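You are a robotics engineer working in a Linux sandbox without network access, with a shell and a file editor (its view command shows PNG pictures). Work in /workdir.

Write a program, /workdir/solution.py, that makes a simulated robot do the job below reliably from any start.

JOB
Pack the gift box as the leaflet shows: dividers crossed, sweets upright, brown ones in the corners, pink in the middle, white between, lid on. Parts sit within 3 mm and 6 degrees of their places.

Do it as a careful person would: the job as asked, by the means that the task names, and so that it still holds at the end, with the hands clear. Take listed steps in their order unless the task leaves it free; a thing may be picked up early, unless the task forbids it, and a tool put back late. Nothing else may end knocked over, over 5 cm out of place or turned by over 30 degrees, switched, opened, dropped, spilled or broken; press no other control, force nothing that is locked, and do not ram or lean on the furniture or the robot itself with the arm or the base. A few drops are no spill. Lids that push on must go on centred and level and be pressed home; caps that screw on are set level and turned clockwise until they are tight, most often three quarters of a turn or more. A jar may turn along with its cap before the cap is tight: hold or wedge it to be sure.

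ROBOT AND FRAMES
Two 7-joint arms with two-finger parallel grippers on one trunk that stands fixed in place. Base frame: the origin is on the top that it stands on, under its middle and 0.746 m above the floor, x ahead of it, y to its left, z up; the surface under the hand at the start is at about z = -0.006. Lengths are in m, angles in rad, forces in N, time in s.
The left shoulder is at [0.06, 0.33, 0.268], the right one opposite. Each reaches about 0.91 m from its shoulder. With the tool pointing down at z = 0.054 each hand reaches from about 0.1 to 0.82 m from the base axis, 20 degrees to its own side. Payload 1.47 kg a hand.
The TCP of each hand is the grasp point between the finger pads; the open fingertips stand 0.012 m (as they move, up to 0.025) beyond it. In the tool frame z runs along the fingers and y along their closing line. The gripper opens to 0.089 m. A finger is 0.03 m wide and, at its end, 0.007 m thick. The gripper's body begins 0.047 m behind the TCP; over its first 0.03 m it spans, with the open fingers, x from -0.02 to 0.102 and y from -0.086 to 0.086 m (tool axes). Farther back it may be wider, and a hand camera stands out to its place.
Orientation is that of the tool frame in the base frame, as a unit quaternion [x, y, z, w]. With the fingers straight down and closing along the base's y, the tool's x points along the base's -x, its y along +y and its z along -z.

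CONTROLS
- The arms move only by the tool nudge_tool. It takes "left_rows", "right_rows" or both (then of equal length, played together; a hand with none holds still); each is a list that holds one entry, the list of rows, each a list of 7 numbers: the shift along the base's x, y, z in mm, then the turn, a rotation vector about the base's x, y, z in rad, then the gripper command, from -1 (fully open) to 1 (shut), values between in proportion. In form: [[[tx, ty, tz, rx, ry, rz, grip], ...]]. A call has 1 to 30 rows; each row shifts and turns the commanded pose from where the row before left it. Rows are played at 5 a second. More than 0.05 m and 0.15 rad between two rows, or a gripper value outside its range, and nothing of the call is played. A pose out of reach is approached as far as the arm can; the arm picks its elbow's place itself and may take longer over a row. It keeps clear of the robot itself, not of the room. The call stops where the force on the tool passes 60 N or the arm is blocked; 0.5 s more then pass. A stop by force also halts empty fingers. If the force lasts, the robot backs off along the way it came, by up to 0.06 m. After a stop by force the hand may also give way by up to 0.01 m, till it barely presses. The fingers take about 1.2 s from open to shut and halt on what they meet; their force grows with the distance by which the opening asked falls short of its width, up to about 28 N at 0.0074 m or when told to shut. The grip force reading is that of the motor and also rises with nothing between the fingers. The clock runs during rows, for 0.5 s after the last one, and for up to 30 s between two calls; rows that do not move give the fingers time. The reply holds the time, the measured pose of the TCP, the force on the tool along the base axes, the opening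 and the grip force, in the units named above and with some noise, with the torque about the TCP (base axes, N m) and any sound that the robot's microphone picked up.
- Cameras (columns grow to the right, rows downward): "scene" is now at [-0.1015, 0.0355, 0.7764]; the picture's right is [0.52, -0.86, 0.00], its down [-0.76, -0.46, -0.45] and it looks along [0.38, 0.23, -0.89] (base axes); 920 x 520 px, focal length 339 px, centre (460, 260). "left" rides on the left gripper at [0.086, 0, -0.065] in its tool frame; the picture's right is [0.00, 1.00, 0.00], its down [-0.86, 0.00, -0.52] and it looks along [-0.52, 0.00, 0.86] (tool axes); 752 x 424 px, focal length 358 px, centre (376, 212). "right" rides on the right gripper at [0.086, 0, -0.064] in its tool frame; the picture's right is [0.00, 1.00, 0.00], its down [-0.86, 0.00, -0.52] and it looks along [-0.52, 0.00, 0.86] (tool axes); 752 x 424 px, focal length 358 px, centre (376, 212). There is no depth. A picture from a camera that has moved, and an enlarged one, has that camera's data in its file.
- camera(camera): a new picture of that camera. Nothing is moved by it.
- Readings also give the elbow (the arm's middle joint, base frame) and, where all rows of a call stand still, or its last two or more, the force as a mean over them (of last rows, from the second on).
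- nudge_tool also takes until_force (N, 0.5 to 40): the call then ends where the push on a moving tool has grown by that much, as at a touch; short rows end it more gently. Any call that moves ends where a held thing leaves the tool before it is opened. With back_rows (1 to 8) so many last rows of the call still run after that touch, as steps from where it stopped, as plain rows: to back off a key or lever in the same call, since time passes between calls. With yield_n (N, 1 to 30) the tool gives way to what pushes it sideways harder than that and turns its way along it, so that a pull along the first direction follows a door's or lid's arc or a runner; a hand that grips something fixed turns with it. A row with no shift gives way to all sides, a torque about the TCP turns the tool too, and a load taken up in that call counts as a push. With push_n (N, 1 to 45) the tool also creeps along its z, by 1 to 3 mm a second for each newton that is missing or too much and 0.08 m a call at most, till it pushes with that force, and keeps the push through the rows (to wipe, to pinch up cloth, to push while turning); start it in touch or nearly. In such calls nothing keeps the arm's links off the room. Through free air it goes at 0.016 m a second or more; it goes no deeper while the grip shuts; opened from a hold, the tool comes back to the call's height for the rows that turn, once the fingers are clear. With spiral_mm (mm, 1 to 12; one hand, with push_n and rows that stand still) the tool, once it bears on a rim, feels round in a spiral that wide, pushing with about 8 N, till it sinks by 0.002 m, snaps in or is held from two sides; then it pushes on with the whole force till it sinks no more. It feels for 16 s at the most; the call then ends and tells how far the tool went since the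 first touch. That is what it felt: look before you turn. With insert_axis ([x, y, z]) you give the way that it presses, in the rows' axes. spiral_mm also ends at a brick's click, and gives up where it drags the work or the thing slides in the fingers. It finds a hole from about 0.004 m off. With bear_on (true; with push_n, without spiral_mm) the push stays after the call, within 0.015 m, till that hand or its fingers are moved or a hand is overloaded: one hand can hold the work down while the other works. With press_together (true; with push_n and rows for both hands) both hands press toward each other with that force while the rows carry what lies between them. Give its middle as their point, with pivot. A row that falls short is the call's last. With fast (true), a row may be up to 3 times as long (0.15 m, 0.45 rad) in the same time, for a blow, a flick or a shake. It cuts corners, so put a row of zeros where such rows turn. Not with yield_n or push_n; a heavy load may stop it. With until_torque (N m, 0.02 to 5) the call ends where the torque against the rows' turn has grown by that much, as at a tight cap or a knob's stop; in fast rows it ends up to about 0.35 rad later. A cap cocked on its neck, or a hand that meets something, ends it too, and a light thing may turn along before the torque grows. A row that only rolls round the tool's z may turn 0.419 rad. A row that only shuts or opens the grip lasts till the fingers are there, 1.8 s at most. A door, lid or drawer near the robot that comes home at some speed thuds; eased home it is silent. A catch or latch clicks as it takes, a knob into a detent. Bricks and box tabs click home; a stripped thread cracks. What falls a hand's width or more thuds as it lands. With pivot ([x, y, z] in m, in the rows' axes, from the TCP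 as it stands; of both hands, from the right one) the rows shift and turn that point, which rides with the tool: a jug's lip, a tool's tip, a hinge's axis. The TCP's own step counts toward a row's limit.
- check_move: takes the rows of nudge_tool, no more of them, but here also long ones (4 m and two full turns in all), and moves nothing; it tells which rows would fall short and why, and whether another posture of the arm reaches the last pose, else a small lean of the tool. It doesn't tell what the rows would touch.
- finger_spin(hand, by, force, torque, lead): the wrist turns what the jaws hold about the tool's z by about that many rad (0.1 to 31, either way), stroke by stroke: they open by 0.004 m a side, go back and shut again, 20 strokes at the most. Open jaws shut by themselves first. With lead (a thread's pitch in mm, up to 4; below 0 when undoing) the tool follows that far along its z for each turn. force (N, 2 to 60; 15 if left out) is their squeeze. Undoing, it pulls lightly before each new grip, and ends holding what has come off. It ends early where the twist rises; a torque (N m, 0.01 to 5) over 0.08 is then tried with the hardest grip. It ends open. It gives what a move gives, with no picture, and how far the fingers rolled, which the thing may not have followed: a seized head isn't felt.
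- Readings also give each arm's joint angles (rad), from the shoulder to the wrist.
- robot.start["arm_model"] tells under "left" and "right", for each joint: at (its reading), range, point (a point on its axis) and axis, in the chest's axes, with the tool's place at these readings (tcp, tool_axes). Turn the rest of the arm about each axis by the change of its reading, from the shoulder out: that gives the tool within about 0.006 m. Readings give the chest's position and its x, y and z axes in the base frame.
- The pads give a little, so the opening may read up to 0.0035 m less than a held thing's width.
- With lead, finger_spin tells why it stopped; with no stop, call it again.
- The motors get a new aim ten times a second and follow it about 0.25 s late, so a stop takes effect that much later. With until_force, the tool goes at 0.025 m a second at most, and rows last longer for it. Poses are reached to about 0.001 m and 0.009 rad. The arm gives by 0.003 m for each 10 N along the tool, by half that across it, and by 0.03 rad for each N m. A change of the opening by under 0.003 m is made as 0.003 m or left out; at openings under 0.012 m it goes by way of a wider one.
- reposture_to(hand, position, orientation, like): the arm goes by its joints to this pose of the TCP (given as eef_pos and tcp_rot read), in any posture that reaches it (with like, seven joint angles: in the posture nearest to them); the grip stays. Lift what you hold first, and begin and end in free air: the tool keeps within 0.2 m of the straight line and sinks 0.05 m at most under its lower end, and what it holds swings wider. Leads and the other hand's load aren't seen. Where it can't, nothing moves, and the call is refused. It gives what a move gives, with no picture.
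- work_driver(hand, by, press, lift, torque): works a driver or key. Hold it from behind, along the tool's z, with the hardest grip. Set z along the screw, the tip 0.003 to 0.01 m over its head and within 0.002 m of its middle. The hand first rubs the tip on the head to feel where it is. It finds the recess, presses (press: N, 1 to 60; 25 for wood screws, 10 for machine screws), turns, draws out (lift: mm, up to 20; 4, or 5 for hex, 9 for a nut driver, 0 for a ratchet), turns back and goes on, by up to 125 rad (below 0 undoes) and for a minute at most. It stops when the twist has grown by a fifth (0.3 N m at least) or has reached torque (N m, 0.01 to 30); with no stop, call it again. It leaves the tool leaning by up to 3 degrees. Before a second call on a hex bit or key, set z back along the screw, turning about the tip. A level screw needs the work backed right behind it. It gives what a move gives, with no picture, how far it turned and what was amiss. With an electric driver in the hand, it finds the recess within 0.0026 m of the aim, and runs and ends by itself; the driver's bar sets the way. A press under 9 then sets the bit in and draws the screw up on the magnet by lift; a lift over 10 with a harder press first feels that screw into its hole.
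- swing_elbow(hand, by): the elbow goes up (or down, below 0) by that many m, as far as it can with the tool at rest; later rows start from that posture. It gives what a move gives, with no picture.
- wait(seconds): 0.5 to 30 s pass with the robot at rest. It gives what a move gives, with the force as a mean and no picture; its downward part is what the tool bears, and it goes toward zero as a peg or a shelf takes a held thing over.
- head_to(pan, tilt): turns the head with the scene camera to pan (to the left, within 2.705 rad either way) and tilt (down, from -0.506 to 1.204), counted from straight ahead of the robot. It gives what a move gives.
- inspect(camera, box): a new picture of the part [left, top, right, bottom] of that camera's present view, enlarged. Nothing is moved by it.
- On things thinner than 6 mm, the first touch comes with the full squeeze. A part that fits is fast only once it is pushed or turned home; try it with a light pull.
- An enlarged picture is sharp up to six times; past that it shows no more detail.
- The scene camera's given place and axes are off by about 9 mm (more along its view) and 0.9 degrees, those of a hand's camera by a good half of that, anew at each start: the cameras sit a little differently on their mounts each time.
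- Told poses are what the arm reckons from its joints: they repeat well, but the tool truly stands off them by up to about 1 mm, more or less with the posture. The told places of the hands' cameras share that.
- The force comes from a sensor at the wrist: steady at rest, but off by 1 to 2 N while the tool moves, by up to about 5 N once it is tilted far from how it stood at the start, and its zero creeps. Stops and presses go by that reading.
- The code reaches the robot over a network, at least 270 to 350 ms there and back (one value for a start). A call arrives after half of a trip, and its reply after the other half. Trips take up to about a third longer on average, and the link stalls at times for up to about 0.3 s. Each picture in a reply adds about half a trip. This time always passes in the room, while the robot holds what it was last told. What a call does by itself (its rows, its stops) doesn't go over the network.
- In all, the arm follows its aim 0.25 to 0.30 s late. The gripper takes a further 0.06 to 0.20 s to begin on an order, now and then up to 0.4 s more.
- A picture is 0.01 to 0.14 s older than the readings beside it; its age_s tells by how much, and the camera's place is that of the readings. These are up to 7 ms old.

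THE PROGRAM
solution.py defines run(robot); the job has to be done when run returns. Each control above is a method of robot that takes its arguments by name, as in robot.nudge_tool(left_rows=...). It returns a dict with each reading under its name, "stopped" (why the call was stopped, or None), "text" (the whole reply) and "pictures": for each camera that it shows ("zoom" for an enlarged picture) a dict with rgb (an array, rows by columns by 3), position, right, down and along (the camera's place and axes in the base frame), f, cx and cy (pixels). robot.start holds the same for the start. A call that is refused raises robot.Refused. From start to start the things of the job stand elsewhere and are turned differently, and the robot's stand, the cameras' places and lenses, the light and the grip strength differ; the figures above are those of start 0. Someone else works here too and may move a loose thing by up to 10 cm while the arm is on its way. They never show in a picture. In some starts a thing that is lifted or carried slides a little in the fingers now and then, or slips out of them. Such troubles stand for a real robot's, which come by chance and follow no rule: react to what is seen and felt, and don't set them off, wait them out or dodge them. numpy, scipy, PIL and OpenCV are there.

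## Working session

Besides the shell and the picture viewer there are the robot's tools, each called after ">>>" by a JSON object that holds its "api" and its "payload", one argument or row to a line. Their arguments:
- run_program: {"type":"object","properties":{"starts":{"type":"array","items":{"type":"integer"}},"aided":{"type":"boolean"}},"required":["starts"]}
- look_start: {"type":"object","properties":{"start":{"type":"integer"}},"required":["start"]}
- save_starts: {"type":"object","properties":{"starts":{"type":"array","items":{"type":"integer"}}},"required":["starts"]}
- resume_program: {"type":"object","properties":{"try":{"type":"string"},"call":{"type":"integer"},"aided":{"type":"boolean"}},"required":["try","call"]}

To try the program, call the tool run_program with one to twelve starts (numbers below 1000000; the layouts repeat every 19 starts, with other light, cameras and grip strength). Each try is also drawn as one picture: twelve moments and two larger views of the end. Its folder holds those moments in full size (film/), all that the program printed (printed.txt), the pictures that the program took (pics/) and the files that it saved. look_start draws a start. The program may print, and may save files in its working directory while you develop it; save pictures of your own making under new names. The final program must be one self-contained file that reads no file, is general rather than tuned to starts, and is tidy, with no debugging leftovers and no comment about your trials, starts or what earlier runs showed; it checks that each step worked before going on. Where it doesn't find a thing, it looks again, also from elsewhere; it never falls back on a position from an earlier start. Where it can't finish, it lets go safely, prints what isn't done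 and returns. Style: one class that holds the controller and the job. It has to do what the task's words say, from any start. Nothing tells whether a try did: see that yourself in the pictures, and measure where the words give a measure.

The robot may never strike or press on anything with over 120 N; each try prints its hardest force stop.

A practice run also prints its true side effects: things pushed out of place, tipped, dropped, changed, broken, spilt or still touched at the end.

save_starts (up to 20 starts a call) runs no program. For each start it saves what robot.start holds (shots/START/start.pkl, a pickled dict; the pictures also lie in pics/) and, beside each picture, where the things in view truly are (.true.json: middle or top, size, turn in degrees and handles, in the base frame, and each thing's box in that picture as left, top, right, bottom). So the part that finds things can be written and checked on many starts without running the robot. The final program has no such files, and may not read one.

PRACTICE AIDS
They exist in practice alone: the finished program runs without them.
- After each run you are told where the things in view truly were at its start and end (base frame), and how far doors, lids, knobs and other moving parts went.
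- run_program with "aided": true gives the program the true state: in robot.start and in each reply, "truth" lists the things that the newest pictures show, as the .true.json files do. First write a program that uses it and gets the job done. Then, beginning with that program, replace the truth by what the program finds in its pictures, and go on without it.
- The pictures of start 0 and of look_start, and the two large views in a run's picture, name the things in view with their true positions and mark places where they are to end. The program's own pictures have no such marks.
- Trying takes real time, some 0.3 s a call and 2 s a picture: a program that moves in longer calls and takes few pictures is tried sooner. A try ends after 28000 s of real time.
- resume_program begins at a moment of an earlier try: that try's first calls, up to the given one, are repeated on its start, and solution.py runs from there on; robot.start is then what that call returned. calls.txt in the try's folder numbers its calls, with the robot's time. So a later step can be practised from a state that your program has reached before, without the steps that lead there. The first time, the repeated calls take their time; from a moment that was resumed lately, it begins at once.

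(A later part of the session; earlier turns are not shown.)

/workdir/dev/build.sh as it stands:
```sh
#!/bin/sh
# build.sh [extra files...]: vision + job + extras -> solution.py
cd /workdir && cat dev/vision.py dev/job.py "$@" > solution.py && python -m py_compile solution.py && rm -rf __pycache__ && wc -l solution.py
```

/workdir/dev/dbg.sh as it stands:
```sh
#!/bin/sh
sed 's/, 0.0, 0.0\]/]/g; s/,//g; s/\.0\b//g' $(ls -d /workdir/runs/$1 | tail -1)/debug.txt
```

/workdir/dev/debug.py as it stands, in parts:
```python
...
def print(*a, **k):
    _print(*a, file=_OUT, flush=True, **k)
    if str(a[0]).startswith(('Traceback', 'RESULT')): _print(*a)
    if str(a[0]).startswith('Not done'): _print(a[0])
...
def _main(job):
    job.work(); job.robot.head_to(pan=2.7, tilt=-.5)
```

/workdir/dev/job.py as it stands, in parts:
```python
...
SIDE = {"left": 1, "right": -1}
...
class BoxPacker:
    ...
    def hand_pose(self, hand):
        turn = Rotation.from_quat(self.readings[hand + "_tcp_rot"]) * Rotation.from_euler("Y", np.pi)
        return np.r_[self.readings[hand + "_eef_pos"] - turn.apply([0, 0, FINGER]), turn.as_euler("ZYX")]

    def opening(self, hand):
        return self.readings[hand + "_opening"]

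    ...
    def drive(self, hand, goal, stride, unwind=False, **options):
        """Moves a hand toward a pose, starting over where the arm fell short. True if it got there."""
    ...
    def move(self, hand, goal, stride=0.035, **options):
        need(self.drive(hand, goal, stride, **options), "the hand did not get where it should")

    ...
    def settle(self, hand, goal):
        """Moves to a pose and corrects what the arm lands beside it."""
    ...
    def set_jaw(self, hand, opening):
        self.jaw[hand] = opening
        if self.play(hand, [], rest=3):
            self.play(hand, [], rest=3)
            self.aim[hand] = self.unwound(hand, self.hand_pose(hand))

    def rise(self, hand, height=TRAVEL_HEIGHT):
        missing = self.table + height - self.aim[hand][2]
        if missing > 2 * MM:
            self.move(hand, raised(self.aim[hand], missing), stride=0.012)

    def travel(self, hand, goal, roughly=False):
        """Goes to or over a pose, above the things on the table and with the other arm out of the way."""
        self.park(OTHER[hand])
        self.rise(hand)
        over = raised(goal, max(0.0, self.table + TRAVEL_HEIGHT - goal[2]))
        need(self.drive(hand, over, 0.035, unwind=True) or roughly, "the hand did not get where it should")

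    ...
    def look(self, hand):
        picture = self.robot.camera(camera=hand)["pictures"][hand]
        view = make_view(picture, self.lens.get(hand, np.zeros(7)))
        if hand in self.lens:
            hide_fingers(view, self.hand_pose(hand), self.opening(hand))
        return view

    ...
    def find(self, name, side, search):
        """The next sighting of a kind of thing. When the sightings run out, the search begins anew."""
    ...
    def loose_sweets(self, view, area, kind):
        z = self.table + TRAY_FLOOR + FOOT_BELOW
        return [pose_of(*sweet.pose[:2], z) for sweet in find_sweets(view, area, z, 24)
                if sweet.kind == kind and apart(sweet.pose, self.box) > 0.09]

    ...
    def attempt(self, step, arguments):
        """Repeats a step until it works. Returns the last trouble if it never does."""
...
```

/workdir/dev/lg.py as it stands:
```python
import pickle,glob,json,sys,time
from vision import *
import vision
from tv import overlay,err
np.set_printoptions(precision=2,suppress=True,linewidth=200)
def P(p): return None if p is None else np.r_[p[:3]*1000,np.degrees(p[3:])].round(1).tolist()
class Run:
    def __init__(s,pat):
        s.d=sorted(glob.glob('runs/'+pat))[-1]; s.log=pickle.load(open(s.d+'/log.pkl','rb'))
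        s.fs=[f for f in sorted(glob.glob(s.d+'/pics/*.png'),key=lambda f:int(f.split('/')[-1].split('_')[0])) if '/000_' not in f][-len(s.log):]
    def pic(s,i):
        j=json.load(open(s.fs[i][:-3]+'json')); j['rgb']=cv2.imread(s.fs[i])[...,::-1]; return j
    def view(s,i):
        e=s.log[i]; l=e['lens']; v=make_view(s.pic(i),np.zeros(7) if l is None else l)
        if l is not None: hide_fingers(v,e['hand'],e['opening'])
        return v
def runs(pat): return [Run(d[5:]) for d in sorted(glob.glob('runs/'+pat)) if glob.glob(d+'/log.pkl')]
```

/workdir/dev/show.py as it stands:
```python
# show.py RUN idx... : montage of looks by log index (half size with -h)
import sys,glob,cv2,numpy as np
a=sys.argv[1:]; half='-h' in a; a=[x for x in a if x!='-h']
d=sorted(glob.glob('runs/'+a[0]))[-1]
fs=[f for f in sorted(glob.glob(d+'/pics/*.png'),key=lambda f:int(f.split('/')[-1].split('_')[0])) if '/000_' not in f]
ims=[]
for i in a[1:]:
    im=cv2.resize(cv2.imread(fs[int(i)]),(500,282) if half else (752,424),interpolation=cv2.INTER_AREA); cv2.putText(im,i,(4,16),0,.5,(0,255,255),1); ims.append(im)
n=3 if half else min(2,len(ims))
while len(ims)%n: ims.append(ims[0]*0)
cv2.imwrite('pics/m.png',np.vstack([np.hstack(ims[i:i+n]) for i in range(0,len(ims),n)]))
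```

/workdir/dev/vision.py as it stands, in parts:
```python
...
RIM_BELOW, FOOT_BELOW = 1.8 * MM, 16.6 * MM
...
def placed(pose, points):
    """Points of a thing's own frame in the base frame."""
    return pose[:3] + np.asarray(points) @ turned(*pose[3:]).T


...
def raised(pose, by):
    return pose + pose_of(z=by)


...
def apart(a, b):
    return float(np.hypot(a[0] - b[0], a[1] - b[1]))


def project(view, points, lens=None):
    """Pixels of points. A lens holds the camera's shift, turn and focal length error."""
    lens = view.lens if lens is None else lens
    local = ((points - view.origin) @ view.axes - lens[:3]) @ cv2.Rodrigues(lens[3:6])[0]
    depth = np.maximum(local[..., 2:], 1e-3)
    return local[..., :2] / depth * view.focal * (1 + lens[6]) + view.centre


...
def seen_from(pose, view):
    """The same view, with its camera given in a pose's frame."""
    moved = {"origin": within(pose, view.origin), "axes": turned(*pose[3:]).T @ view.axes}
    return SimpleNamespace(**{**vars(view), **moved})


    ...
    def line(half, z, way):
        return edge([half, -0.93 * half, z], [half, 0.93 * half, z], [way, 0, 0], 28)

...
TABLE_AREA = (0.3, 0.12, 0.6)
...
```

>>> {"api": "run_program", "payload": {
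  "starts": [28,32,14,16,2,13,9,37,51,52,66,70],
  "aided": true
}}

```text
start 28: the program ran to its end; ended at 885 s after 428 calls; force stops 0; side effects: none; picture: runs/046_start28/film.png
truly, at the start (base frame, m): 
truly, at the end (base frame, m): gift box middle [0.305, 0.02, 0.013], turned -74.0 degrees; gold divider middle [0.283, 0.013, 0.008], turned -74.0 degrees; gold divider middle [0.329, 0.026, 0.008], turned -74.0 degrees; gold divider middle [0.299, 0.043, 0.008], turned -164.0 degrees; gold divider middle [0.312, -0.003, 0.008], turned -164.0 degrees; chocolate sweet middle [0.247, 0.053, 0.013], turned 104.0 degrees; chocolate sweet middle [0.339, 0.079, 0.013], turned -119.0 degrees; chocolate sweet middle [0.273, -0.039, 0.013], turned -117.0 degrees; chocolate sweet middle [0.364, -0.013, 0.013], turned -71.0 degrees; coconut sweet middle [0.351, 0.033, 0.013], turned -24.0 degrees; coconut sweet middle [0.26, 0.007, 0.013], turned 25.0 degrees; coconut sweet middle [0.292, 0.067, 0.013], turned 28.0 degrees; coconut sweet middle [0.319, -0.029, 0.013], turned 68.0 degrees; strawberry sweet middle [0.305, 0.021, 0.013], turned -149.0 degrees; gift box lid middle [0.305, 0.02, 0.038], turned 16.0 degrees; spiked wheel middle [0.309, -0.961, 0.0], turned -23.0 degrees
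RESULT trouble pack_sweet ['white', (0, 1)] call 164 it is not where it was seen

start 32: the program ran to its end; ended at 1100 s after 558 calls; force stops 0; side effects: none; picture: runs/046_start32/film.png
truly, at the start (base frame, m): 
truly, at the end (base frame, m): gift box middle [0.386, -0.035, 0.015], turned 97.0 degrees; gold divider middle [0.361, -0.038, 0.01], turned -83.0 degrees; gold divider middle [0.409, -0.032, 0.01], turned -83.0 degrees; gold divider middle [0.382, -0.011, 0.01], turned 7.0 degrees; gold divider middle [0.389, -0.059, 0.01], turned 7.0 degrees; chocolate sweet middle [0.334, 0.007, 0.015], turned 154.0 degrees; chocolate sweet middle [0.439, -0.076, 0.015], turned -148.0 degrees; chocolate sweet middle [0.344, -0.088, 0.015], turned -113.0 degrees; chocolate sweet middle [0.428, 0.018, 0.015], turned -20.0 degrees; coconut sweet middle [0.34, -0.04, 0.015], turned -8.0 degrees; coconut sweet middle [0.391, -0.083, 0.015], turned -6.0 degrees; coconut sweet middle [0.38, 0.011, 0.015], turned 36.0 degrees; coconut sweet middle [0.434, -0.029, 0.015], turned 130.0 degrees; strawberry sweet middle [0.387, -0.036, 0.015], turned 134.0 degrees; gift box lid middle [0.385, -0.035, 0.04], turned 7.0 degrees
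RESULT trouble pack_divider [False] call 202 it does not go into its guides

start 14: the program ran to its end; ended at 869 s after 417 calls; force stops 0; side effects: none; picture: runs/046_start14/film.png
truly, at the start (base frame, m): 
truly, at the end (base frame, m): gift box middle [0.339, -0.006, 0.013], turned -95.0 degrees; gold divider middle [0.315, -0.004, 0.008], turned -95.0 degrees; gold divider middle [0.363, -0.008, 0.008], turned -95.0 degrees; gold divider middle [0.341, 0.018, 0.008], turned -5.0 degrees; gold divider middle [0.337, -0.03, 0.008], turned -5.0 degrees; coconut sweet middle [0.343, 0.041, 0.012], turned -52.0 degrees; coconut sweet middle [0.283, -0.044, 0.012], turned -2.0 degrees; coconut sweet middle [0.386, -0.009, 0.012], turned 84.0 degrees; coconut sweet middle [0.288, 0.006, 0.012], turned -115.0 degrees; strawberry sweet middle [0.342, -0.005, 0.012], turned -177.0 degrees; gift box lid middle [0.302, 0.385, 0.013], turned 142.0 degrees; spiked wheel middle [0.24, -0.994, 0.0], turned -27.0 degrees
RESULT trouble pack_sweet ['white', (-1, 0)] call 235 it slipped out of the fingers
RESULT trouble pack_sweet ['white', (-1, 0)] call 254 the hand did not get where it should
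RESULT trouble pack_sweet ['white', (-1, 0)] call 277 the hand did not get where it should
RESULT trouble pack_sweet ['white', (-1, 0)] call 302 the hand did not get where it should
RESULT trouble pack_sweet ['white', (-1, 0)] call 331 the hand did not get where it should
RESULT trouble pack_sweet ['white', (-1, 0)] call 358 the hand did not get where it should
RESULT trouble pack_sweet ['white', (-1, 0)] call 382 the hand did not get where it should
RESULT trouble pack_sweet ['white', (-1, 0)] call 413 no white sweet is to be seen
Not done: white sweet (no white sweet is to be seen)

start 16: the program ran to its end; ended at 751 s after 224 calls; force stops 0; side effects: none; picture: runs/046_start16/film.png
truly, at the start (base frame, m): gift box middle [0.265, 0.151, 0.012], turned -82.0 degrees; gold divider middle [0.157, 0.318, 0.009], turned -66.0 degrees; gold divider middle [0.198, 0.337, 0.009], turned -66.0 degrees; gold divider middle [0.239, 0.355, 0.009], turned -66.0 degrees; gold divider middle [0.28, 0.374, 0.009], turned -66.0 degrees; chocolate sweet middle [0.218, -0.052, 0.012], turned 122.0 degrees; chocolate sweet middle [0.194, -0.111, 0.012], turned 169.0 degrees; chocolate sweet middle [0.169, -0.17, 0.012], turned -144.0 degrees; chocolate sweet middle [0.277, -0.077, 0.012], turned -97.0 degrees; coconut sweet middle [0.253, -0.136, 0.012], turned -50.0 degrees; coconut sweet middle [0.228, -0.195, 0.012], turned -3.0 degrees; coconut sweet middle [0.336, -0.101, 0.012], turned 44.0 degrees; coconut sweet middle [0.312, -0.16, 0.012], turned 91.0 degrees; strawberry sweet middle [0.287, -0.219, 0.012], turned 138.0 degrees; gift box lid middle [0.143, 0.551, 0.013], turned 85.0 degrees; leaflet middle [0.508, 0.122, 0.125],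 turned -83.0 degrees
truly, at the end (base frame, m): gift box middle [0.265, 0.151, 0.012], turned -82.0 degrees; gold divider middle [0.157, 0.318, 0.009], turned -66.0 degrees; gold divider middle [0.289, 0.155, 0.007], turned -82.0 degrees; gold divider middle [0.239, 0.355, 0.009], turned -66.0 degrees; gold divider middle [0.28, 0.374, 0.009], turned -66.0 degrees; chocolate sweet middle [0.218, -0.052, 0.012], turned 122.0 degrees; chocolate sweet middle [0.194, -0.111, 0.012], turned 169.0 degrees; chocolate sweet middle [0.169, -0.17, 0.012], turned -144.0 degrees; chocolate sweet middle [0.277, -0.077, 0.012], turned -97.0 degrees; coconut sweet middle [0.253, -0.136, 0.012], turned -50.0 degrees; coconut sweet middle [0.228, -0.195, 0.012], turned -3.0 degrees; coconut sweet middle [0.336, -0.101, 0.012], turned 44.0 degrees; coconut sweet middle [0.312, -0.16, 0.012], turned 91.0 degrees; strawberry sweet middle [0.287, -0.219, 0.012], turned 138.0 degrees; gift box lid middle [0.143, 0.551, 0.013], turned 85.0 degrees; slotted board middle [0.218, 0.346, 0.0], turned -66.0 degrees
RESULT trouble pack_divider [True] call 78 it is not where it was seen
RESULT trouble pack_divider [True] call 91 it is not where it was seen
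RESULT trouble pack_divider [True] call 121 it is not where it was seen
RESULT trouble pack_divider [True] call 134 it is not where it was seen
RESULT trouble pack_divider [True] call 164 it is not where it was seen
RESULT trouble pack_divider [True] call 177 it is not where it was seen
RESULT trouble pack_divider [True] call 207 it is not where it was seen
RESULT trouble pack_divider [True] call 220 it is not where it was seen
Not done: lower divider (it is not where it was seen)

start 2: the program ran to its end; ended at 1749 s after 825 calls; force stops 0; side effects: none; picture: runs/046_start2/film.png
truly, at the start (base frame, m): gift box middle [0.273, 0.125, 0.015], turned -86.0 degrees; gold divider middle [0.183, 0.309, 0.012], turned -78.0 degrees; gold divider middle [0.227, 0.318, 0.012], turned -78.0 degrees; gold divider middle [0.271, 0.328, 0.012], turned -78.0 degrees; gold divider middle [0.315, 0.338, 0.012], turned -78.0 degrees; chocolate sweet middle [0.229, -0.139, 0.015], turned -176.0 degrees; chocolate sweet middle [0.269, -0.189, 0.015], turned -129.0 degrees; chocolate sweet middle [0.31, -0.238, 0.015], turned -82.0 degrees; chocolate sweet middle [0.278, -0.099, 0.015], turned -35.0 degrees; coconut sweet middle [0.319, -0.148, 0.015], turned 12.0 degrees; coconut sweet middle [0.359, -0.198, 0.015], turned 59.0 degrees; coconut sweet middle [0.328, -0.058, 0.015], turned 106.0 degrees; coconut sweet middle [0.368, -0.108, 0.015], turned 153.0 degrees; strawberry sweet middle [0.409, -0.157, 0.015], turned -160.0 degrees; gift box lid middle [0.114, 0.485, 0.016], turned -2.0 degrees; steel sweet tray middle [0.319, -0.148, -0.001], turned -51.0 degrees
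truly, at the end (base frame, m): gift box middle [0.274, 0.085, 0.015], turned -105.0 degrees; gold divider middle [0.251, 0.091, 0.01], turned -105.0 degrees; gold divider middle [0.297, 0.078, 0.01], turned -105.0 degrees; gold divider middle [0.28, 0.108, 0.01], turned -15.0 degrees; gold divider middle [0.268, 0.062, 0.01], turned -15.0 degrees; chocolate sweet middle [0.217, 0.052, 0.015], turned 169.0 degrees; chocolate sweet middle [0.334, 0.123, 0.015], turned -97.0 degrees; chocolate sweet middle [0.311, 0.029, 0.015], turned -98.0 degrees; chocolate sweet middle [0.24, 0.144, 0.015], turned -95.0 degrees; coconut sweet middle [0.322, 0.078, 0.015], turned -1.0 degrees; coconut sweet middle [0.264, 0.039, 0.015], turned 135.0 degrees; coconut sweet middle [0.287, 0.133, 0.015], turned 1.0 degrees; coconut sweet middle [0.229, 0.098, 0.015], turned 139.0 degrees; strawberry sweet middle [0.275, 0.088, 0.015], turned -176.0 degrees; gift box lid middle [0.116, 0.499, 0.016], turned -12.0 degrees; spiked wheel middle [0.356, -0.876, 0.002], turned -16.0 degrees
RESULT trouble put_lid [] call 452 it does not go over the rim
RESULT trouble put_lid [] call 571 it does not go over the rim
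RESULT trouble put_lid [] call 605 it does not go over the rim
RESULT trouble put_lid [] call 643 it does not go over the rim
RESULT trouble put_lid [] call 686 it does not go over the rim
RESULT trouble put_lid [] call 725 it does not go over the rim
RESULT trouble put_lid [] call 768 it does not go over the rim
RESULT trouble put_lid [] call 811 it does not go over the rim
Not done: lid (it does not go over the rim)

start 13: the program ran to its end; ended at 978 s after 470 calls; force stops 0; side effects: none; picture: runs/046_start13/film.png
truly, at the start (base frame, m): 
truly, at the end (base frame, m): gift box middle [0.386, -0.035, 0.015], turned 97.0 degrees; gold divider middle [0.362, -0.038, 0.01], turned -83.0 degrees; gold divider middle [0.41, -0.032, 0.01], turned -83.0 degrees; gold divider middle [0.383, -0.011, 0.01], turned 7.0 degrees; gold divider middle [0.389, -0.059, 0.01], turned 7.0 degrees; chocolate sweet middle [0.428, 0.018, 0.015], turned -155.0 degrees; chocolate sweet middle [0.439, -0.077, 0.015], turned -153.0 degrees; chocolate sweet middle [0.345, -0.089, 0.015], turned -107.0 degrees; chocolate sweet middle [0.332, 0.006, 0.015], turned -59.0 degrees; coconut sweet middle [0.381, 0.012, 0.015], turned -59.0 degrees; coconut sweet middle [0.338, -0.041, 0.015], turned -9.0 degrees; coconut sweet middle [0.434, -0.029, 0.015], turned 82.0 degrees; coconut sweet middle [0.392, -0.084, 0.015], turned 82.0 degrees; strawberry sweet middle [0.386, -0.035, 0.015], turned 131.0 degrees; gift box lid middle [0.385, -0.035, 0.04], turned 7.0 degrees

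start 9: the program ran to its end; ended at 885 s after 443 calls; force stops 0; side effects: none; picture: runs/046_start9/film.png
truly, at the start (base frame, m): 
truly, at the end (base frame, m): gift box middle [0.305, 0.02, 0.013], turned -74.0 degrees; gold divider middle [0.282, 0.013, 0.008], turned -74.0 degrees; gold divider middle [0.328, 0.026, 0.008], turned -74.0 degrees; gold divider middle [0.298, 0.043, 0.008], turned -164.0 degrees; gold divider middle [0.312, -0.003, 0.008], turned -164.0 degrees; chocolate sweet middle [0.364, -0.013, 0.013], turned 105.0 degrees; chocolate sweet middle [0.246, 0.053, 0.013], turned -164.0 degrees; chocolate sweet middle [0.339, 0.079, 0.013], turned -27.0 degrees; chocolate sweet middle [0.272, -0.039, 0.013], turned -71.0 degrees; coconut sweet middle [0.292, 0.066, 0.013], turned -66.0 degrees; coconut sweet middle [0.26, 0.007, 0.013], turned 24.0 degrees; coconut sweet middle [0.351, 0.032, 0.013], turned 70.0 degrees; coconut sweet middle [0.317, -0.026, 0.013], turned 73.0 degrees; strawberry sweet middle [0.305, 0.021, 0.013], turned -149.0 degrees; gift box lid middle [0.305, 0.02, 0.038], turned 16.0 degrees; spiked wheel middle [0.309, -0.961, 0.0], turned -23.0 degrees
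RESULT trouble pack_divider [True] call 34 it is not where it was seen

start 37: the program ran to its end; ended at 1210 s after 623 calls; force stops 0; side effects: none; picture: runs/046_start37/film.png
truly, at the start (base frame, m): 
truly, at the end (base frame, m): gift box middle [0.336, 0.047, 0.019], turned -76.0 degrees; gold divider middle [0.313, 0.041, 0.014], turned -76.0 degrees; gold divider middle [0.36, 0.053, 0.014], turned -76.0 degrees; gold divider middle [0.33, 0.07, 0.014], turned -166.0 degrees; gold divider middle [0.342, 0.023, 0.014], turned -166.0 degrees; chocolate sweet middle [0.278, 0.081, 0.018], turned 93.0 degrees; chocolate sweet middle [0.371, 0.105, 0.018], turned -135.0 degrees; chocolate sweet middle [0.302, -0.011, 0.018], turned -131.0 degrees; chocolate sweet middle [0.394, 0.012, 0.018], turned -129.0 degrees; coconut sweet middle [0.324, 0.093, 0.018], turned -80.0 degrees; coconut sweet middle [0.291, 0.036, 0.018], turned 11.0 degrees; coconut sweet middle [0.349, -0.001, 0.018], turned 13.0 degrees; coconut sweet middle [0.384, 0.058, 0.018], turned 105.0 degrees; strawberry sweet middle [0.337, 0.045, 0.018], turned 149.0 degrees; gift box lid middle [0.336, 0.048, 0.043], turned -76.0 degrees; spiked wheel middle [0.216, -0.918, 0.006], turned -27.0 degrees
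RESULT trouble pack_divider [False] call 215 it does not go into its guides

start 51: the program ran to its end; ended at 1041 s after 528 calls; force stops 0; side effects: none; picture: runs/046_start51/film.png
truly, at the start (base frame, m): 
truly, at the end (base frame, m): gift box middle [0.384, -0.035, 0.015], turned 97.0 degrees; gold divider middle [0.36, -0.038, 0.01], turned -83.0 degrees; gold divider middle [0.408, -0.032, 0.01], turned -83.0 degrees; gold divider middle [0.381, -0.011, 0.01], turned 7.0 degrees; gold divider middle [0.387, -0.059, 0.01], turned 7.0 degrees; chocolate sweet middle [0.331, 0.006, 0.015], turned 156.0 degrees; chocolate sweet middle [0.437, -0.076, 0.015], turned -151.0 degrees; chocolate sweet middle [0.343, -0.088, 0.015], turned -109.0 degrees; chocolate sweet middle [0.426, 0.019, 0.015], turned -17.0 degrees; coconut sweet middle [0.337, -0.041, 0.015], turned -8.0 degrees; coconut sweet middle [0.39, -0.082, 0.015], turned -5.0 degrees; coconut sweet middle [0.377, 0.013, 0.015], turned 37.0 degrees; coconut sweet middle [0.433, -0.028, 0.015], turned 129.0 degrees; strawberry sweet middle [0.384, -0.035, 0.015], turned 133.0 degrees; gift box lid middle [0.383, -0.034, 0.04], turned -173.0 degrees
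RESULT trouble pack_divider [True] call 133 it does not go into its guides

start 52: the program ran to its end; ended at 951 s after 451 calls; force stops 0; side effects: none; picture: runs/046_start52/film.png
truly, at the start (base frame, m): 
truly, at the end (base frame, m): gift box middle [0.339, -0.008, 0.013], turned -94.0 degrees; gold divider middle [0.316, -0.006, 0.008], turned -94.0 degrees; gold divider middle [0.363, -0.009, 0.008], turned -94.0 degrees; gold divider middle [0.341, 0.016, 0.008], turned -4.0 degrees; gold divider middle [0.338, -0.032, 0.008], turned -4.0 degrees; chocolate sweet middle [0.39, 0.038, 0.012], turned 164.0 degrees; chocolate sweet middle [0.289, -0.052, 0.012], turned -152.0 degrees; chocolate sweet middle [0.295, 0.043, 0.012], turned -149.0 degrees; chocolate sweet middle [0.384, -0.059, 0.012], turned -100.0 degrees; coconut sweet middle [0.336, -0.055, 0.012], turned -52.0 degrees; coconut sweet middle [0.343, 0.04, 0.012], turned -8.0 degrees; coconut sweet middle [0.387, -0.011, 0.012], turned 84.0 degrees; coconut sweet middle [0.291, -0.004, 0.012], turned 133.0 degrees; strawberry sweet middle [0.339, -0.007, 0.012], turned 179.0 degrees; gift box lid middle [0.34, -0.008, 0.037], turned 177.0 degrees; spiked wheel middle [0.24, -0.994, 0.0], turned -27.0 degrees
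RESULT trouble calibrate ['right'] call 12 the box is not where it was seen
RESULT trouble calibrate ['right'] call 19 the box is not where it was seen
RESULT trouble calibrate ['right'] call 35 the box is not where it was seen

start 66: the program ran to its end; ended at 865 s after 433 calls; force stops 0; side effects: none; picture: runs/046_start66/film.png
truly, at the start (base frame, m): 
truly, at the end (base frame, m): gift box middle [0.305, 0.02, 0.013], turned -74.0 degrees; gold divider middle [0.282, 0.013, 0.008], turned -74.0 degrees; gold divider middle [0.328, 0.026, 0.008], turned -74.0 degrees; gold divider middle [0.299, 0.043, 0.008], turned -164.0 degrees; gold divider middle [0.312, -0.003, 0.008], turned -164.0 degrees; chocolate sweet middle [0.338, 0.081, 0.013], turned -162.0 degrees; chocolate sweet middle [0.272, -0.039, 0.013], turned -166.0 degrees; chocolate sweet middle [0.364, -0.013, 0.013], turned -75.0 degrees; chocolate sweet middle [0.246, 0.052, 0.013], turned -74.0 degrees; coconut sweet middle [0.352, 0.032, 0.013], turned 23.0 degrees; coconut sweet middle [0.258, 0.007, 0.013], turned 67.0 degrees; coconut sweet middle [0.291, 0.066, 0.013], turned 28.0 degrees; coconut sweet middle [0.319, -0.027, 0.013], turned 72.0 degrees; strawberry sweet middle [0.305, 0.021, 0.013], turned 121.0 degrees; gift box lid middle [0.304, 0.02, 0.038], turned 16.0 degrees; spiked wheel middle [0.309, -0.961, 0.0], turned -23.0 degrees
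RESULT trouble pack_sweet ['brown', (-1, -1)] call 364 the fingers closed on nothing

start 70: the program ran to its end; ended at 1288 s after 701 calls; force stops 0; side effects: none; picture: runs/046_start70/film.png
truly, at the start (base frame, m): 
truly, at the end (base frame, m): gift box middle [0.384, -0.036, 0.015], turned 97.0 degrees; gold divider middle [0.36, -0.038, 0.01], turned -83.0 degrees; gold divider middle [0.408, -0.033, 0.01], turned -84.0 degrees; gold divider middle [0.381, -0.012, 0.01], turned 7.0 degrees; gold divider middle [0.387, -0.06, 0.01], turned 7.0 degrees; chocolate sweet middle [0.426, 0.018, 0.015], turned -155.0 degrees; chocolate sweet middle [0.446, -0.081, 0.015], turned 24.0 degrees; chocolate sweet middle [0.342, -0.088, 0.015], turned 170.0 degrees; chocolate sweet middle [0.331, 0.007, 0.015], turned -57.0 degrees; coconut sweet middle [0.338, -0.041, 0.015], turned -10.0 degrees; coconut sweet middle [0.389, -0.082, 0.015], turned -8.0 degrees; coconut sweet middle [0.378, 0.012, 0.015], turned 34.0 degrees; coconut sweet middle [0.432, -0.03, 0.015], turned 129.0 degrees; strawberry sweet middle [0.385, -0.037, 0.015], turned 132.0 degrees; gift box lid middle [0.383, -0.036, 0.04], turned 7.0 degrees
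RESULT trouble pack_sweet ['brown', (1, 1)] call 311 it slipped out of the fingers
RESULT trouble pack_sweet ['brown', (1, -1)] call 375 the fingers met something
RESULT trouble pack_sweet ['brown', (1, -1)] call 391 the fingers met something
RESULT trouble pack_sweet ['brown', (1, -1)] call 399 the fingers met something
RESULT trouble pack_sweet ['brown', (1, -1)] call 413 the fingers met something
RESULT trouble pack_sweet ['brown', (-1, -1)] call 479 it met something
RESULT trouble put_lid [] call 605 it does not go home
```

```bash
cd /workdir && sed -i 's/    job.work(); job.robot.head_to(pan=2.7, tilt=-.5)/    job.work()/' dev/debug.py; for s in 28 32 14 16 2 13 9 37 51 52 66 70; do echo -n "$s: "; dev/dbg.sh 046_start$s | sed '/pack_sweet/,$d' | awk '/>> line_up/{printf " |"} />> recover/{printf " R"} /touch/{gsub(/\]/,"",$6); printf " %.0f",$6-2}'; echo; done; dev/dbg.sh 046_start51 | grep -B48 'into its guides' | head -24;
```

```text
28:  | 0 | 0 | 0 | 0
32:  | 0 | -0 | 0 | 2 2 2 3 2 2 3 2 2 3 2 2 3 2 2 2 2 2 R 2 2 2 2 2 2 | 0
14:  | 0 | 0 | -0 | 0
16:  | -0 R R R R R R R R
2:  | 0 | 0 | 0 | 35 -0
13:  | -0 | 20 -0 | 20 20 0 | 20 20 1
9:  R | 0 | -0 | 0 | 20 -0
37:  | 0 | -0 | 0 | 3 3 3 2 2 2 2 3 2 3 2 2 3 2 2 2 2 2 R 13 13 5 5 4 5 5 5 4 4 5 5 5 4 4 4 5 5 | 18 0
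51:  | 33 32 32 30 30 5 5 4 5 4 4 4 4 3 3 2 2 3 R 2 | 0 | 0 | 0 | 0
52:  R R R | 0 | 21 1 | 0 | 1
66:  | 1 | 0 | 0 | 0
70:  | 0 | 0 | 0 | -0
    settle [0.2 -0.1 -0.3 0.1 -0.2 -0.1] jaw 20/0.1
    jaw 0 -> 2.4/24.1
>> line_up [(0.043500000000000004 0.038000000000000006)] call 41 t 109.4
   look 10 call 44 left line_up
    fit measure_held DIV [-0.6 -0.2 0.1 -0.3] d [-0 -0.2 0 -0.3 -0.2 0] 0.76
    fit measure_box BOX [385.1 -34.1 -4.7 6.8] d [-0.7 0.8 0.1 0] 0.91
    settle [-0.2 0.5 -0.2 0.2 -0.3 -0] jaw 2.4/24
   look 11 call 49 left line_up
    fit measure_held DIV [-2 -0 0.1 -0.3 0.2 0] d [-0.1 0.1 0 -0.1 0.2 0] 0.78
    fit measure_box BOX [385.3 -34.2 -4.6 6.8] d [0.2 -0.1 0.2 0] 0.9
    settle [-0 0.4 0.4 0.2 -0.1 -0] jaw 2.4/24.4
>> lower_in ['left'] call 54 t 129.5
   touch call 55 [-0.1 -0.3 35.1] [0.7 -0.2 -0.1] [0.03 0.11 0.01]
    settle [0 0 -0.2 0.2 -0.2 0.1] jaw 2.4/24.5
   touch call 58 [0.3 0.3 33.6] [0.1 -0.2 0.6] [0.1 0.03 0]
    settle [-0.3 0.3 0.2 -0.2 0.4 0.1] jaw 2.4/24.5
   touch call 61 [-0.5 0.2 34] [0.3 -0.2 0.1] [0.03 0.06 0.01]
    settle [0.3 0.2 0.3 -0.2 -0.1 -0] jaw 2.4/24.3
   touch call 64 [0.6 0 31.9] [0.2 0.2 1] [0.11 0.07 0.01]
    settle [0.2 0.2 -0.4 0.4 -0 -0.4] jaw 2.4/24.4
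   touch call 68 [0.3 0.3 31.9] [0.4 0.2 -0.2] [0.01 0.06 0]
    settle [-0 -0.4 0.1 -0.2 -0.1 -0] jaw 2.4/24.5
   touch call 72 [-0.1 -1.2 6.9] [0.3 -0.2 0.8] [-0.03 0.02 0.01]
    settle [0.5 0.3 0.1 -0.2 -0.1 0.1] jaw 2.4/24.6
```

```bash
cd /workdir && for s in 046_start{28,32,14,16,2,13,9,37,51,52,66,70} 044_start{1,18,4}; do echo -n "$s: "; dev/dbg.sh $s | sed '/pack_sweet/,$d' | awk '/>> line_up/{printf " |"} /measure_held/{gsub(/\[/,"",$4); printf " %s/%s",$4,$8}'; echo; done; python dev/show.py 046_start51 10 11
```

```text
046_start28:  | 0.8/-0 0.3/0.3 | -0/0.7 -0.3/0.7 | 0.1/-0.3 0/0.3 | 0/-0.4 -0.3/-0.2
046_start32:  | 0.3/0.2 -0.1/0.2 | 0.2/0.1 0.3/0.1 | 0.6/-0 0.6/0.4 | -0.6/0.2 -0.7/0.3 | 0.2/-0.2 0.3/-0.3
046_start14:  | -0.2/-0.4 -0.3/-0.1 | 0.1/-0.4 -0.1/-0.5 | -0.4/0.3 -0/0.4 | 0.1/0.2 0/0.4
046_start16:  | -47.4/-0.4 -47.9/-0.3
046_start2:  | -0.7/0.5 -0.7/0.4 | -47.3/-0.3 -47.2/-0.4 | -0.1/d 0.1/-0.2 | -0.2/0.4 -0.1/0.5
046_start13:  | -0.1/0.2 0.1/-0 | -0.3/0.3 0/-0.2 | 0.4/-0.1 0/-0.1 | 0.4/-0.2 0.5/0.4
046_start9:  | 0.1/-0.4 -0.4/-0 | 0.7/-0.5 0.6/-0.2 | -0.2/-0.2 -0.2/0.1 | -0.8/-0.8 -1.1/-0.3
046_start37:  | -0/0.2 -0/0.2 | -0.5/-0.2 0/-0.2 | -0/0.3 0.2/-0.1 | -0.1/-0.2 0/d | 0.4/-0.1 -0.4/-0.4
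046_start51:  | -0.6/d -2/0.2 | -0/-0 0/-0.2 | 0.2/-0.2 -0/0.1 | -1/0.1 -0.7/-0.4 | -0.3/-0.1 -0.1/-0.2
046_start52:  | -0.2/-0.1 -0.3/-0 | -0.6/-0.2 -0.6/-0.3 | -0.5/-0.6 -0.4/-0.3 | -1.4/0.1 -1.2/-0.5
046_start66:  | -0/0.1 0/0.4 | 0.6/0.2 0.4/0.5 | 0.6/0.1 0.2/-0.3 | 0.2/d 0.5/0.2
046_start70:  | -0.6/-0.1 -0.8/-0.1 | 0.3/0.1 -0/0.3 | -0.4/-0.2 -0.1/-0.3 | -0.7/0.1 -0.8/0.4
044_start1:  | -1.1/0.3 -1.4/0.2 | -3.1/0.1 -2.6/-0.3 -2.6/-0.1 | 0.7/0.2 0.6/0.3 | -0.6/-0 -0.1/-0.3 | -3.2/0.3 -3.2/0.5 -2.8/0.1 | -0.4/0.2 -0.1/0.3 | -0.4/0.1 0/0.1
044_start18:  | 0.1/0.2 -0.3/0.3 | -46.5/0.8 -46.4/1 | 2.8/-27.9 2.6/-27.6 | 0.4/d 0.2/0.3 | 0.7/0.4 1/0.2 | -0.3/0.7 -0.6/0.4
044_start4:  | -0.4/-0.4 -0.5/-0.3 | -0.3/0.6 -0.1/0.4 | -0.6/d -0.5/-0.1 | -0.2/-0.4 -0.3/-0.3 | -0.2/0.1 -0.3/-0
```

```bash
cd /workdir && cat > dev/q.py <<'E'
from lg import *
ims=[]
for n in ['046_start%d'%s for s in (51,32,37,13)]:
    r=Run(n); row=[]
    for i,e in enumerate(r.log):
        f=[x for x in e.get('fits',[]) if x[0]=='DIV']
        if e['where']=='line_up' and f:
            v=seen_from(e['hand'],r.view(i)); pose=f[0][2]; S=4
            end=-1 if abs(pose[3])<1 else 1
            c=project(v,placed(pose,np.array([[end*.071,0,.011],[end*.071,0,-.011]])))
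            m=project(v,np.array([-.071,0,0])).astype(int)
            im=(v.rgb*150).clip(0,255).astype(np.uint8)[m[1]-26:m[1]+26,m[0]-16:m[0]+16]
            if im.shape[:2]!=(52,32): continue
            im=cv2.resize(im,None,fx=S,fy=S,interpolation=cv2.INTER_CUBIC)
            for u in c: 
                p=((u-m+[16,26]+.5)*S).astype(int); cv2.line(im,(p[0]+24,p[1]),(p[0]+40,p[1]),(255,0,0),1)
            cv2.putText(im,'%.1f'%(pose[0]*1000),(2,200),0,.45,(255,0,0),1); row.append(im)
    row=row[:11]; row+= [row[0]*0]*(11-len(row)); ims.append(np.hstack(row))
cv2.imwrite('pics/m.png',np.vstack(ims)[...,::-1])
E
python dev/q.py
```

```text
(no output)
```

View /workdir/pics/m.png

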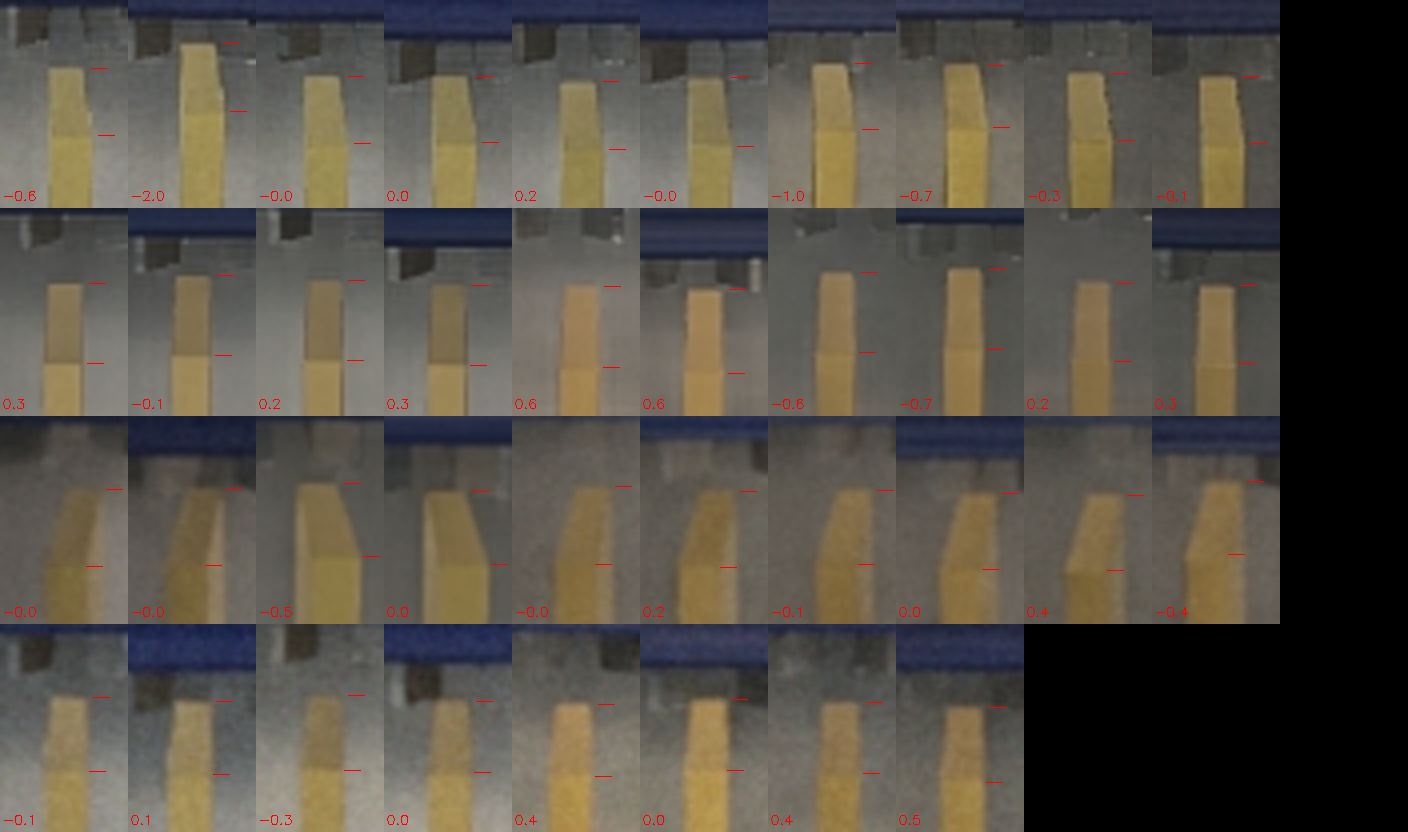

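```bash
cd /workdir && F='grep -vE look|measure_box|>>.(take|line|lower)'; dev/dbg.sh 046_start14 | $F | grep -B9 -A22 'call 235 it' | cut -c1-260; dev/dbg.sh 046_start14 | grep TRUTH | tail -2; echo ==66; dev/dbg.sh 046_start66 | $F| grep -B5 -A6 'closed on noth'; echo == 70;  dev/dbg.sh 046_start70 | $F | grep -B7 -A5 'call 311 it';  dev/dbg.sh 046_start70 | grep TRUTH | tail -4
```

```text
    jaw 32 -> 32/0.2
    fit pack_sweet white [47.7 1.1 20.6 0] d [-0.3 1.1 0 0] 1
   TRUTH divi 0.1 z4; divi 0.1 z4; divi 0.1 z4 t180; divi 1.4 z4 t180; coco 0.8 z4; coco 1.2 z4; stra 3.2 z4
>> pack_sweet ['white' (-1 0)] call 220 t 466.1
  plan right [358.3 -259.6 13.8 135] [0 0 -2.1 180] [-48 0 20.6 180]
  plan right [366.3 -265.1 13.8 135] [0 0 -2.1 180] [-48 0 20.6 180]
    settle [0.8 0.1 0.5 -0 -0.1 0.3] jaw 43.9/0
    jaw 27 -> 30/6.2
   STOPPED call 234 stopped in row 9 (right hand): the held thing left the tool; the commanded pose is now the measured one
RESULT trouble pack_sweet ['white' (-1 0)] call 235 it slipped out of the fingers
>> recover [] call 235 t 491.2
    jaw 44 -> 43.9/0
>> pack_sweet ['white' (-1 0)] call 236 t 493.1
  plan right [274.2 -293.1 13.8 135] [0 0 -2.1 180] [-48 0 20.6 180]
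  plan right [282.5 -299.4 13.8 135] [0 0 -2.1 180] [-48 0 20.6 180]
    settle [0.3 0.1 0 -0 0.2 0.2] jaw 43.9/0
    jaw 27 -> 30.4/7.7
    fit measure_held white [-0.1 -0.6 2 -180] d [0.4 -0.6 0 0] 0.81
   SHORT call 254 right [293.4 -5.6 38.1 -4.4] [295.6 -4.6 41.2 -4.7 -0.6 0.3]
RESULT trouble pack_sweet ['white' (-1 0)] call 254 the hand did not get where it should
>> recover [] call 254 t 529.3
    settle [-0.3 0.1 -0.2 0 0.1 0.1] jaw 30.4/8.4
   touch call 259 [-0 0.9 2.2] [0.1 -0.3 0.4] [0.01 0.02 -0.01]
    jaw 44 -> 43.9/0
>> pack_sweet ['white' (-1 0)] call 261 t 545.2
  plan right [273.5 -290.8 13.8 135] [0 0 -2.1 180] [-48 0 20.6 180]
  plan right [282.1 -297.1 13.8 135] [0 0 -2.1 180] [-48 0 20.6 180]
    settle [0.1 0.1 0 -0 -0 0] jaw 43.9/0.1
    jaw 27 -> 30/6.6
    fit measure_held white [0.7 -0 1.2 -180] d [0.3 -0 0 0] 0.78
   SHORT call 277 right [290.9 -5.6 38.1 -4.3] [292.5 -4.5 42.2 -4.6 -0.1 0.1]
RESULT trouble pack_sweet ['white' (-1 0)] call 277 the hand did not get where it should
   TRUTH divi 0.1 z4; divi 0.1 z4; divi 0.1 z4 t180; divi 1.4 z4 t180; coco 0.8 z4; coco 1.2 z4; stra 3.2 z4
   TRUTH divi 0.1 z4; divi 0.1 z4; divi 0.1 z4 t180; divi 0.1 z4 t180; coco 0.8 z4; coco 6.9 z-8 t123; coco 1.4 z4; coco 8.4 z-4 t73; stra 3.2 z4
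==66
>> pack_sweet ['brown' (-1 -1)] call 352 t 678.1
  plan left [239.6 -212.2 14.6 225] [-9 0 -2.1 180] [-48 -48 20.6 -135]
  plan left [232.7 -206.7 14.6 225] [-9 0 -2.1 180] [-48 -48 20.6 -135]
    settle [-0.1 0.4 -0.3 0 0.1 0] jaw 44.5/0.1
    jaw 27 -> 27.2/0
RESULT trouble pack_sweet ['brown' (-1 -1)] call 364 the fingers closed on nothing
>> recover [] call 364 t 710.4
>> pack_sweet ['brown' (-1 -1)] call 365 t 712.6
  plan left [325.5 -239.7 14.6 225] [-9 0 -2.1 180] [-48 -48 20.6 -135]
  plan left [325.7 -239.4 14.6 225] [-9 0 -2.1 180] [-48 -48 20.6 -135]
    settle [0.2 -0.2 0.4 -0.2 -0.5 0] jaw 44.5/0.1
    jaw 27 -> 30.5/10.2
== 70
   TRUTH divi 1.2 z4; divi 0.9 z4; divi 0.8 z4 t180; divi 0.9 z4 t180; coco 0.7 z4; coco 0.7 z4; coco 0.7 z4; coco 0.9 z4; stra 2 z4
>> pack_sweet ['brown' (1 1)] call 293 t 607.6
  plan left [330.6 -257.6 16 0] [-9 0 -2.1 0] [48 48 20.6 45]
  plan left [320.9 -274.4 16 0] [-9 0 -2.1 0] [48 48 20.6 45]
    settle [0.1 0.3 -0.2 -0.3 0.1 -0.3] jaw 43.5/0.1
    jaw 27 -> 30.5/9.1
   STOPPED call 310 stopped in row 6 (left hand): the held thing left the tool; the commanded pose is now the measured one
RESULT trouble pack_sweet ['brown' (1 1)] call 311 it slipped out of the fingers
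>> recover [] call 311 t 648.4
    jaw 44 -> 44/0.1
>> pack_sweet ['brown' (1 1)] call 312 t 650.3
  plan left [322.1 -195 16 0] [-9 0 -2.1 0] [48 48 20.6 45]
  plan left [312.3 -210.7 16 0] [-9 0 -2.1 0] [48 48 20.6 45]
   TRUTH divi 1.2 z4; divi 0.9 z4; divi 0.8 z4 t180; divi 0.9 z4 t180; choc 0.9 z4; choc@[0.306 -0.333 0.015] t103!; choc 0.5 z4; coco 0.7 z4; coco 0.7 z4; coco 0.7 z4; coco 0.9 z4; stra 2 z4
   TRUTH divi 0.2 z4; divi 0.9 z4; divi 0.2 z4 t180; divi 0.9 z4 t180; choc 0.9 z4; choc 9.5 z-4 t102; choc 0.5 z4; coco 0.7 z4; coco 1.1 z4; coco 0.7 z4; coco 0.9 z4; stra 2 z4
   TRUTH divi 0.2 z4; divi 0.9 z4; divi 0.8 z4 t180; divi 0.9 z4 t180; choc 0.9 z4; choc 9.5 z-4 t102; choc 1.3 z4; choc 0.5 z4; coco 0.7 z4; coco 1.1 z4; coco 0.7 z4; coco 0.9 z4; stra 2 z4
   TRUTH divi 0.9 z4; divi 0.2 z4; divi 0.2 z4 t180; divi 0.2 z4 t180; choc 0.5 z4; choc 9.1 z-3 t103; choc 1.5 z4; choc 1.3 z4; coco 1.8 z4; coco 1.8 z4; coco 0.4 z4; coco 0.4 z4; stra 1.4 z4; lid 1 z24
```

```bash
cd /workdir
cat > dev/x2.py <<'E'
def _main(j):
    j.robot.head_to(pan=0.0, tilt=1.1)
    for hand in SIDE: j.move(hand, np.r_[0.35, j.aim[hand][1], 0.28, j.aim[hand][3:]])
    h = 'right'; KIND = 'white'; j.attempt(j.calibrate, (h,))
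    p = j.find('s', h, lambda v: j.loose_sweets(v, TABLE_AREA, KIND))
    rd = lambda: '%.1f/%.1f' % (j.opening(h) * 1000, j.readings[h + '_grasp_force'])
    out = []
    for tips, ask in ((19, 25), (20.5, 24), (22, 22), (23, 21), (24.3, 19), (23, 16)):
        j.jaw[h] = .04
        for k in range(2 if not out else 1):
            j.travel(h, p)
            p = min(j.loose_sweets(j.look(h), (*p[:2], .055), KIND), key=lambda q: apart(p, q))
        g = raised(p, tips / 1000 - FOOT_BELOW); j.settle(h, g); j.set_jaw(h, ask / 1000)
        o = '%s/%s: z%.1f %s f%.1f' % (tips, ask, (j.hand_pose(h)[2] - g[2]) * 1000, rd(), j.readings[h + '_ft_force'][2])
        j.drive(h, raised(g, .006), .002); o += ' ^' + rd()
        j.drive(h, g, .002); j.set_jaw(h, .04); out.append(o)
    print('RESULT', ' | '.join(out)); j.rise(h)
E
dev/build.sh dev/debug.py dev/x2.py
```

```text
1180 solution.py
```

>>> {"api": "run_program", "payload": {
  "starts": [1,3,9,14,18,70],
  "aided": true
}}

```text
start 1: the program ran to its end; ended at 149 s after 76 calls; force stops 1, the hardest at 60 N; side effects: none; picture: runs/047_start1/film.png
truly, at the start (base frame, m): 
truly, at the end (base frame, m): 
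RESULT 19/25: z0.3 28.1/8.4 f0.2 ^28.1/7.9 | 20.5/24: z0.3 26.3/6.9 f0.2 ^26.3/7.0 | 22/22: z-0.0 24.8/7.1 f0.2 ^24.8/7.9 | 23/21: z0.4 23.8/4.7 f0.2 ^23.8/4.8 | 24.3/19: z-0.2 22.0/7.9 f0.0 ^22.0/7.7 | 23/16: z-0.5 24.1/27.6 f0.1 ^24.1/27.9

start 3: the program ran to its end; ended at 162 s after 82 calls; force stops 0; side effects: none; picture: runs/047_start3/film.png
truly, at the start (base frame, m): 
truly, at the end (base frame, m): 
RESULT 19/25: z-0.1 28.8/9.7 f-0.3 ^28.8/9.8 | 20.5/24: z0.3 26.7/6.2 f-0.2 ^26.7/5.8 | 22/22: z-0.3 25.5/9.0 f-0.3 ^25.5/9.5 | 23/21: z-0.4 24.3/7.8 f-0.5 ^24.3/8.0 | 24.3/19: z0.2 21.9/8.1 f-0.4 ^21.9/8.5 | 23/16: z-0.0 24.0/20.2 f-0.3 ^24.0/20.2

start 9: the program ran to its end; ended at 158 s after 79 calls; force stops 0; side effects: none; picture: runs/047_start9/film.png
truly, at the start (base frame, m): 
truly, at the end (base frame, m): 
RESULT 19/25: z0.0 28.4/8.0 f0.0 ^28.4/8.1 | 20.5/24: z-0.3 27.5/8.5 f0.0 ^27.5/9.3 | 22/22: z0.6 24.9/6.6 f0.0 ^24.9/6.4 | 23/21: z0.0 24.1/8.5 f0.0 ^24.1/7.8 | 24.3/19: z-0.1 22.9/10.3 f-0.2 ^22.9/10.7 | 23/16: z0.1 24.1/21.8 f-0.2 ^24.1/21.9

start 14: the program ran to its end; ended at 152 s after 76 calls; force stops 0; side effects: none; picture: runs/047_start14/film.png
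truly, at the start (base frame, m): 
truly, at the end (base frame, m): 
RESULT 19/25: z0.0 28.7/9.1 f0.1 ^28.7/8.4 | 20.5/24: z0.4 26.7/5.8 f0.2 ^26.7/6.1 | 22/22: z-0.5 26.1/8.7 f0.3 ^26.1/8.8 | 23/21: z-0.3 24.4/7.0 f0.1 ^24.4/7.0 | 24.3/19: z-0.3 22.8/9.4 f0.2 ^22.8/10.0 | 23/16: z0.1 24.1/17.0 f0.5 ^24.1/16.7

start 18: the program ran to its end; ended at 162 s after 79 calls; force stops 0; side effects: none; picture: runs/047_start18/film.png
truly, at the start (base frame, m): 
truly, at the end (base frame, m): 
RESULT 19/25: z-0.2 28.4/10.3 f0.1 ^28.4/10.0 | 20.5/24: z0.0 26.3/7.5 f0.1 ^26.3/7.4 | 22/22: z0.1 24.8/8.1 f0.1 ^24.8/7.9 | 23/21: z-0.5 24.1/9.8 f0.4 ^24.1/9.5 | 24.3/19: z-0.2 22.3/10.3 f0.6 ^22.3/9.8 | 23/16: z-0.4 23.8/26.7 f0.0 ^23.8/27.1

start 70: the program ran to its end; ended at 165 s after 83 calls; force stops 0; side effects: none; picture: runs/047_start70/film.png
truly, at the start (base frame, m): 
truly, at the end (base frame, m): 
RESULT 19/25: z-0.0 29.3/9.4 f0.2 ^29.3/9.1 | 20.5/24: z0.1 27.5/8.0 f0.2 ^27.5/7.7 | 22/22: z-0.6 26.5/10.3 f0.6 ^26.5/10.3 | 23/21: z0.2 24.5/8.5 f0.4 ^24.5/8.0 | 24.3/19: z-0.6 23.5/10.6 f-0.1 ^23.5/11.0 | 23/16: z0.5 23.5/17.1 f0.1 ^23.5/17.0
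```

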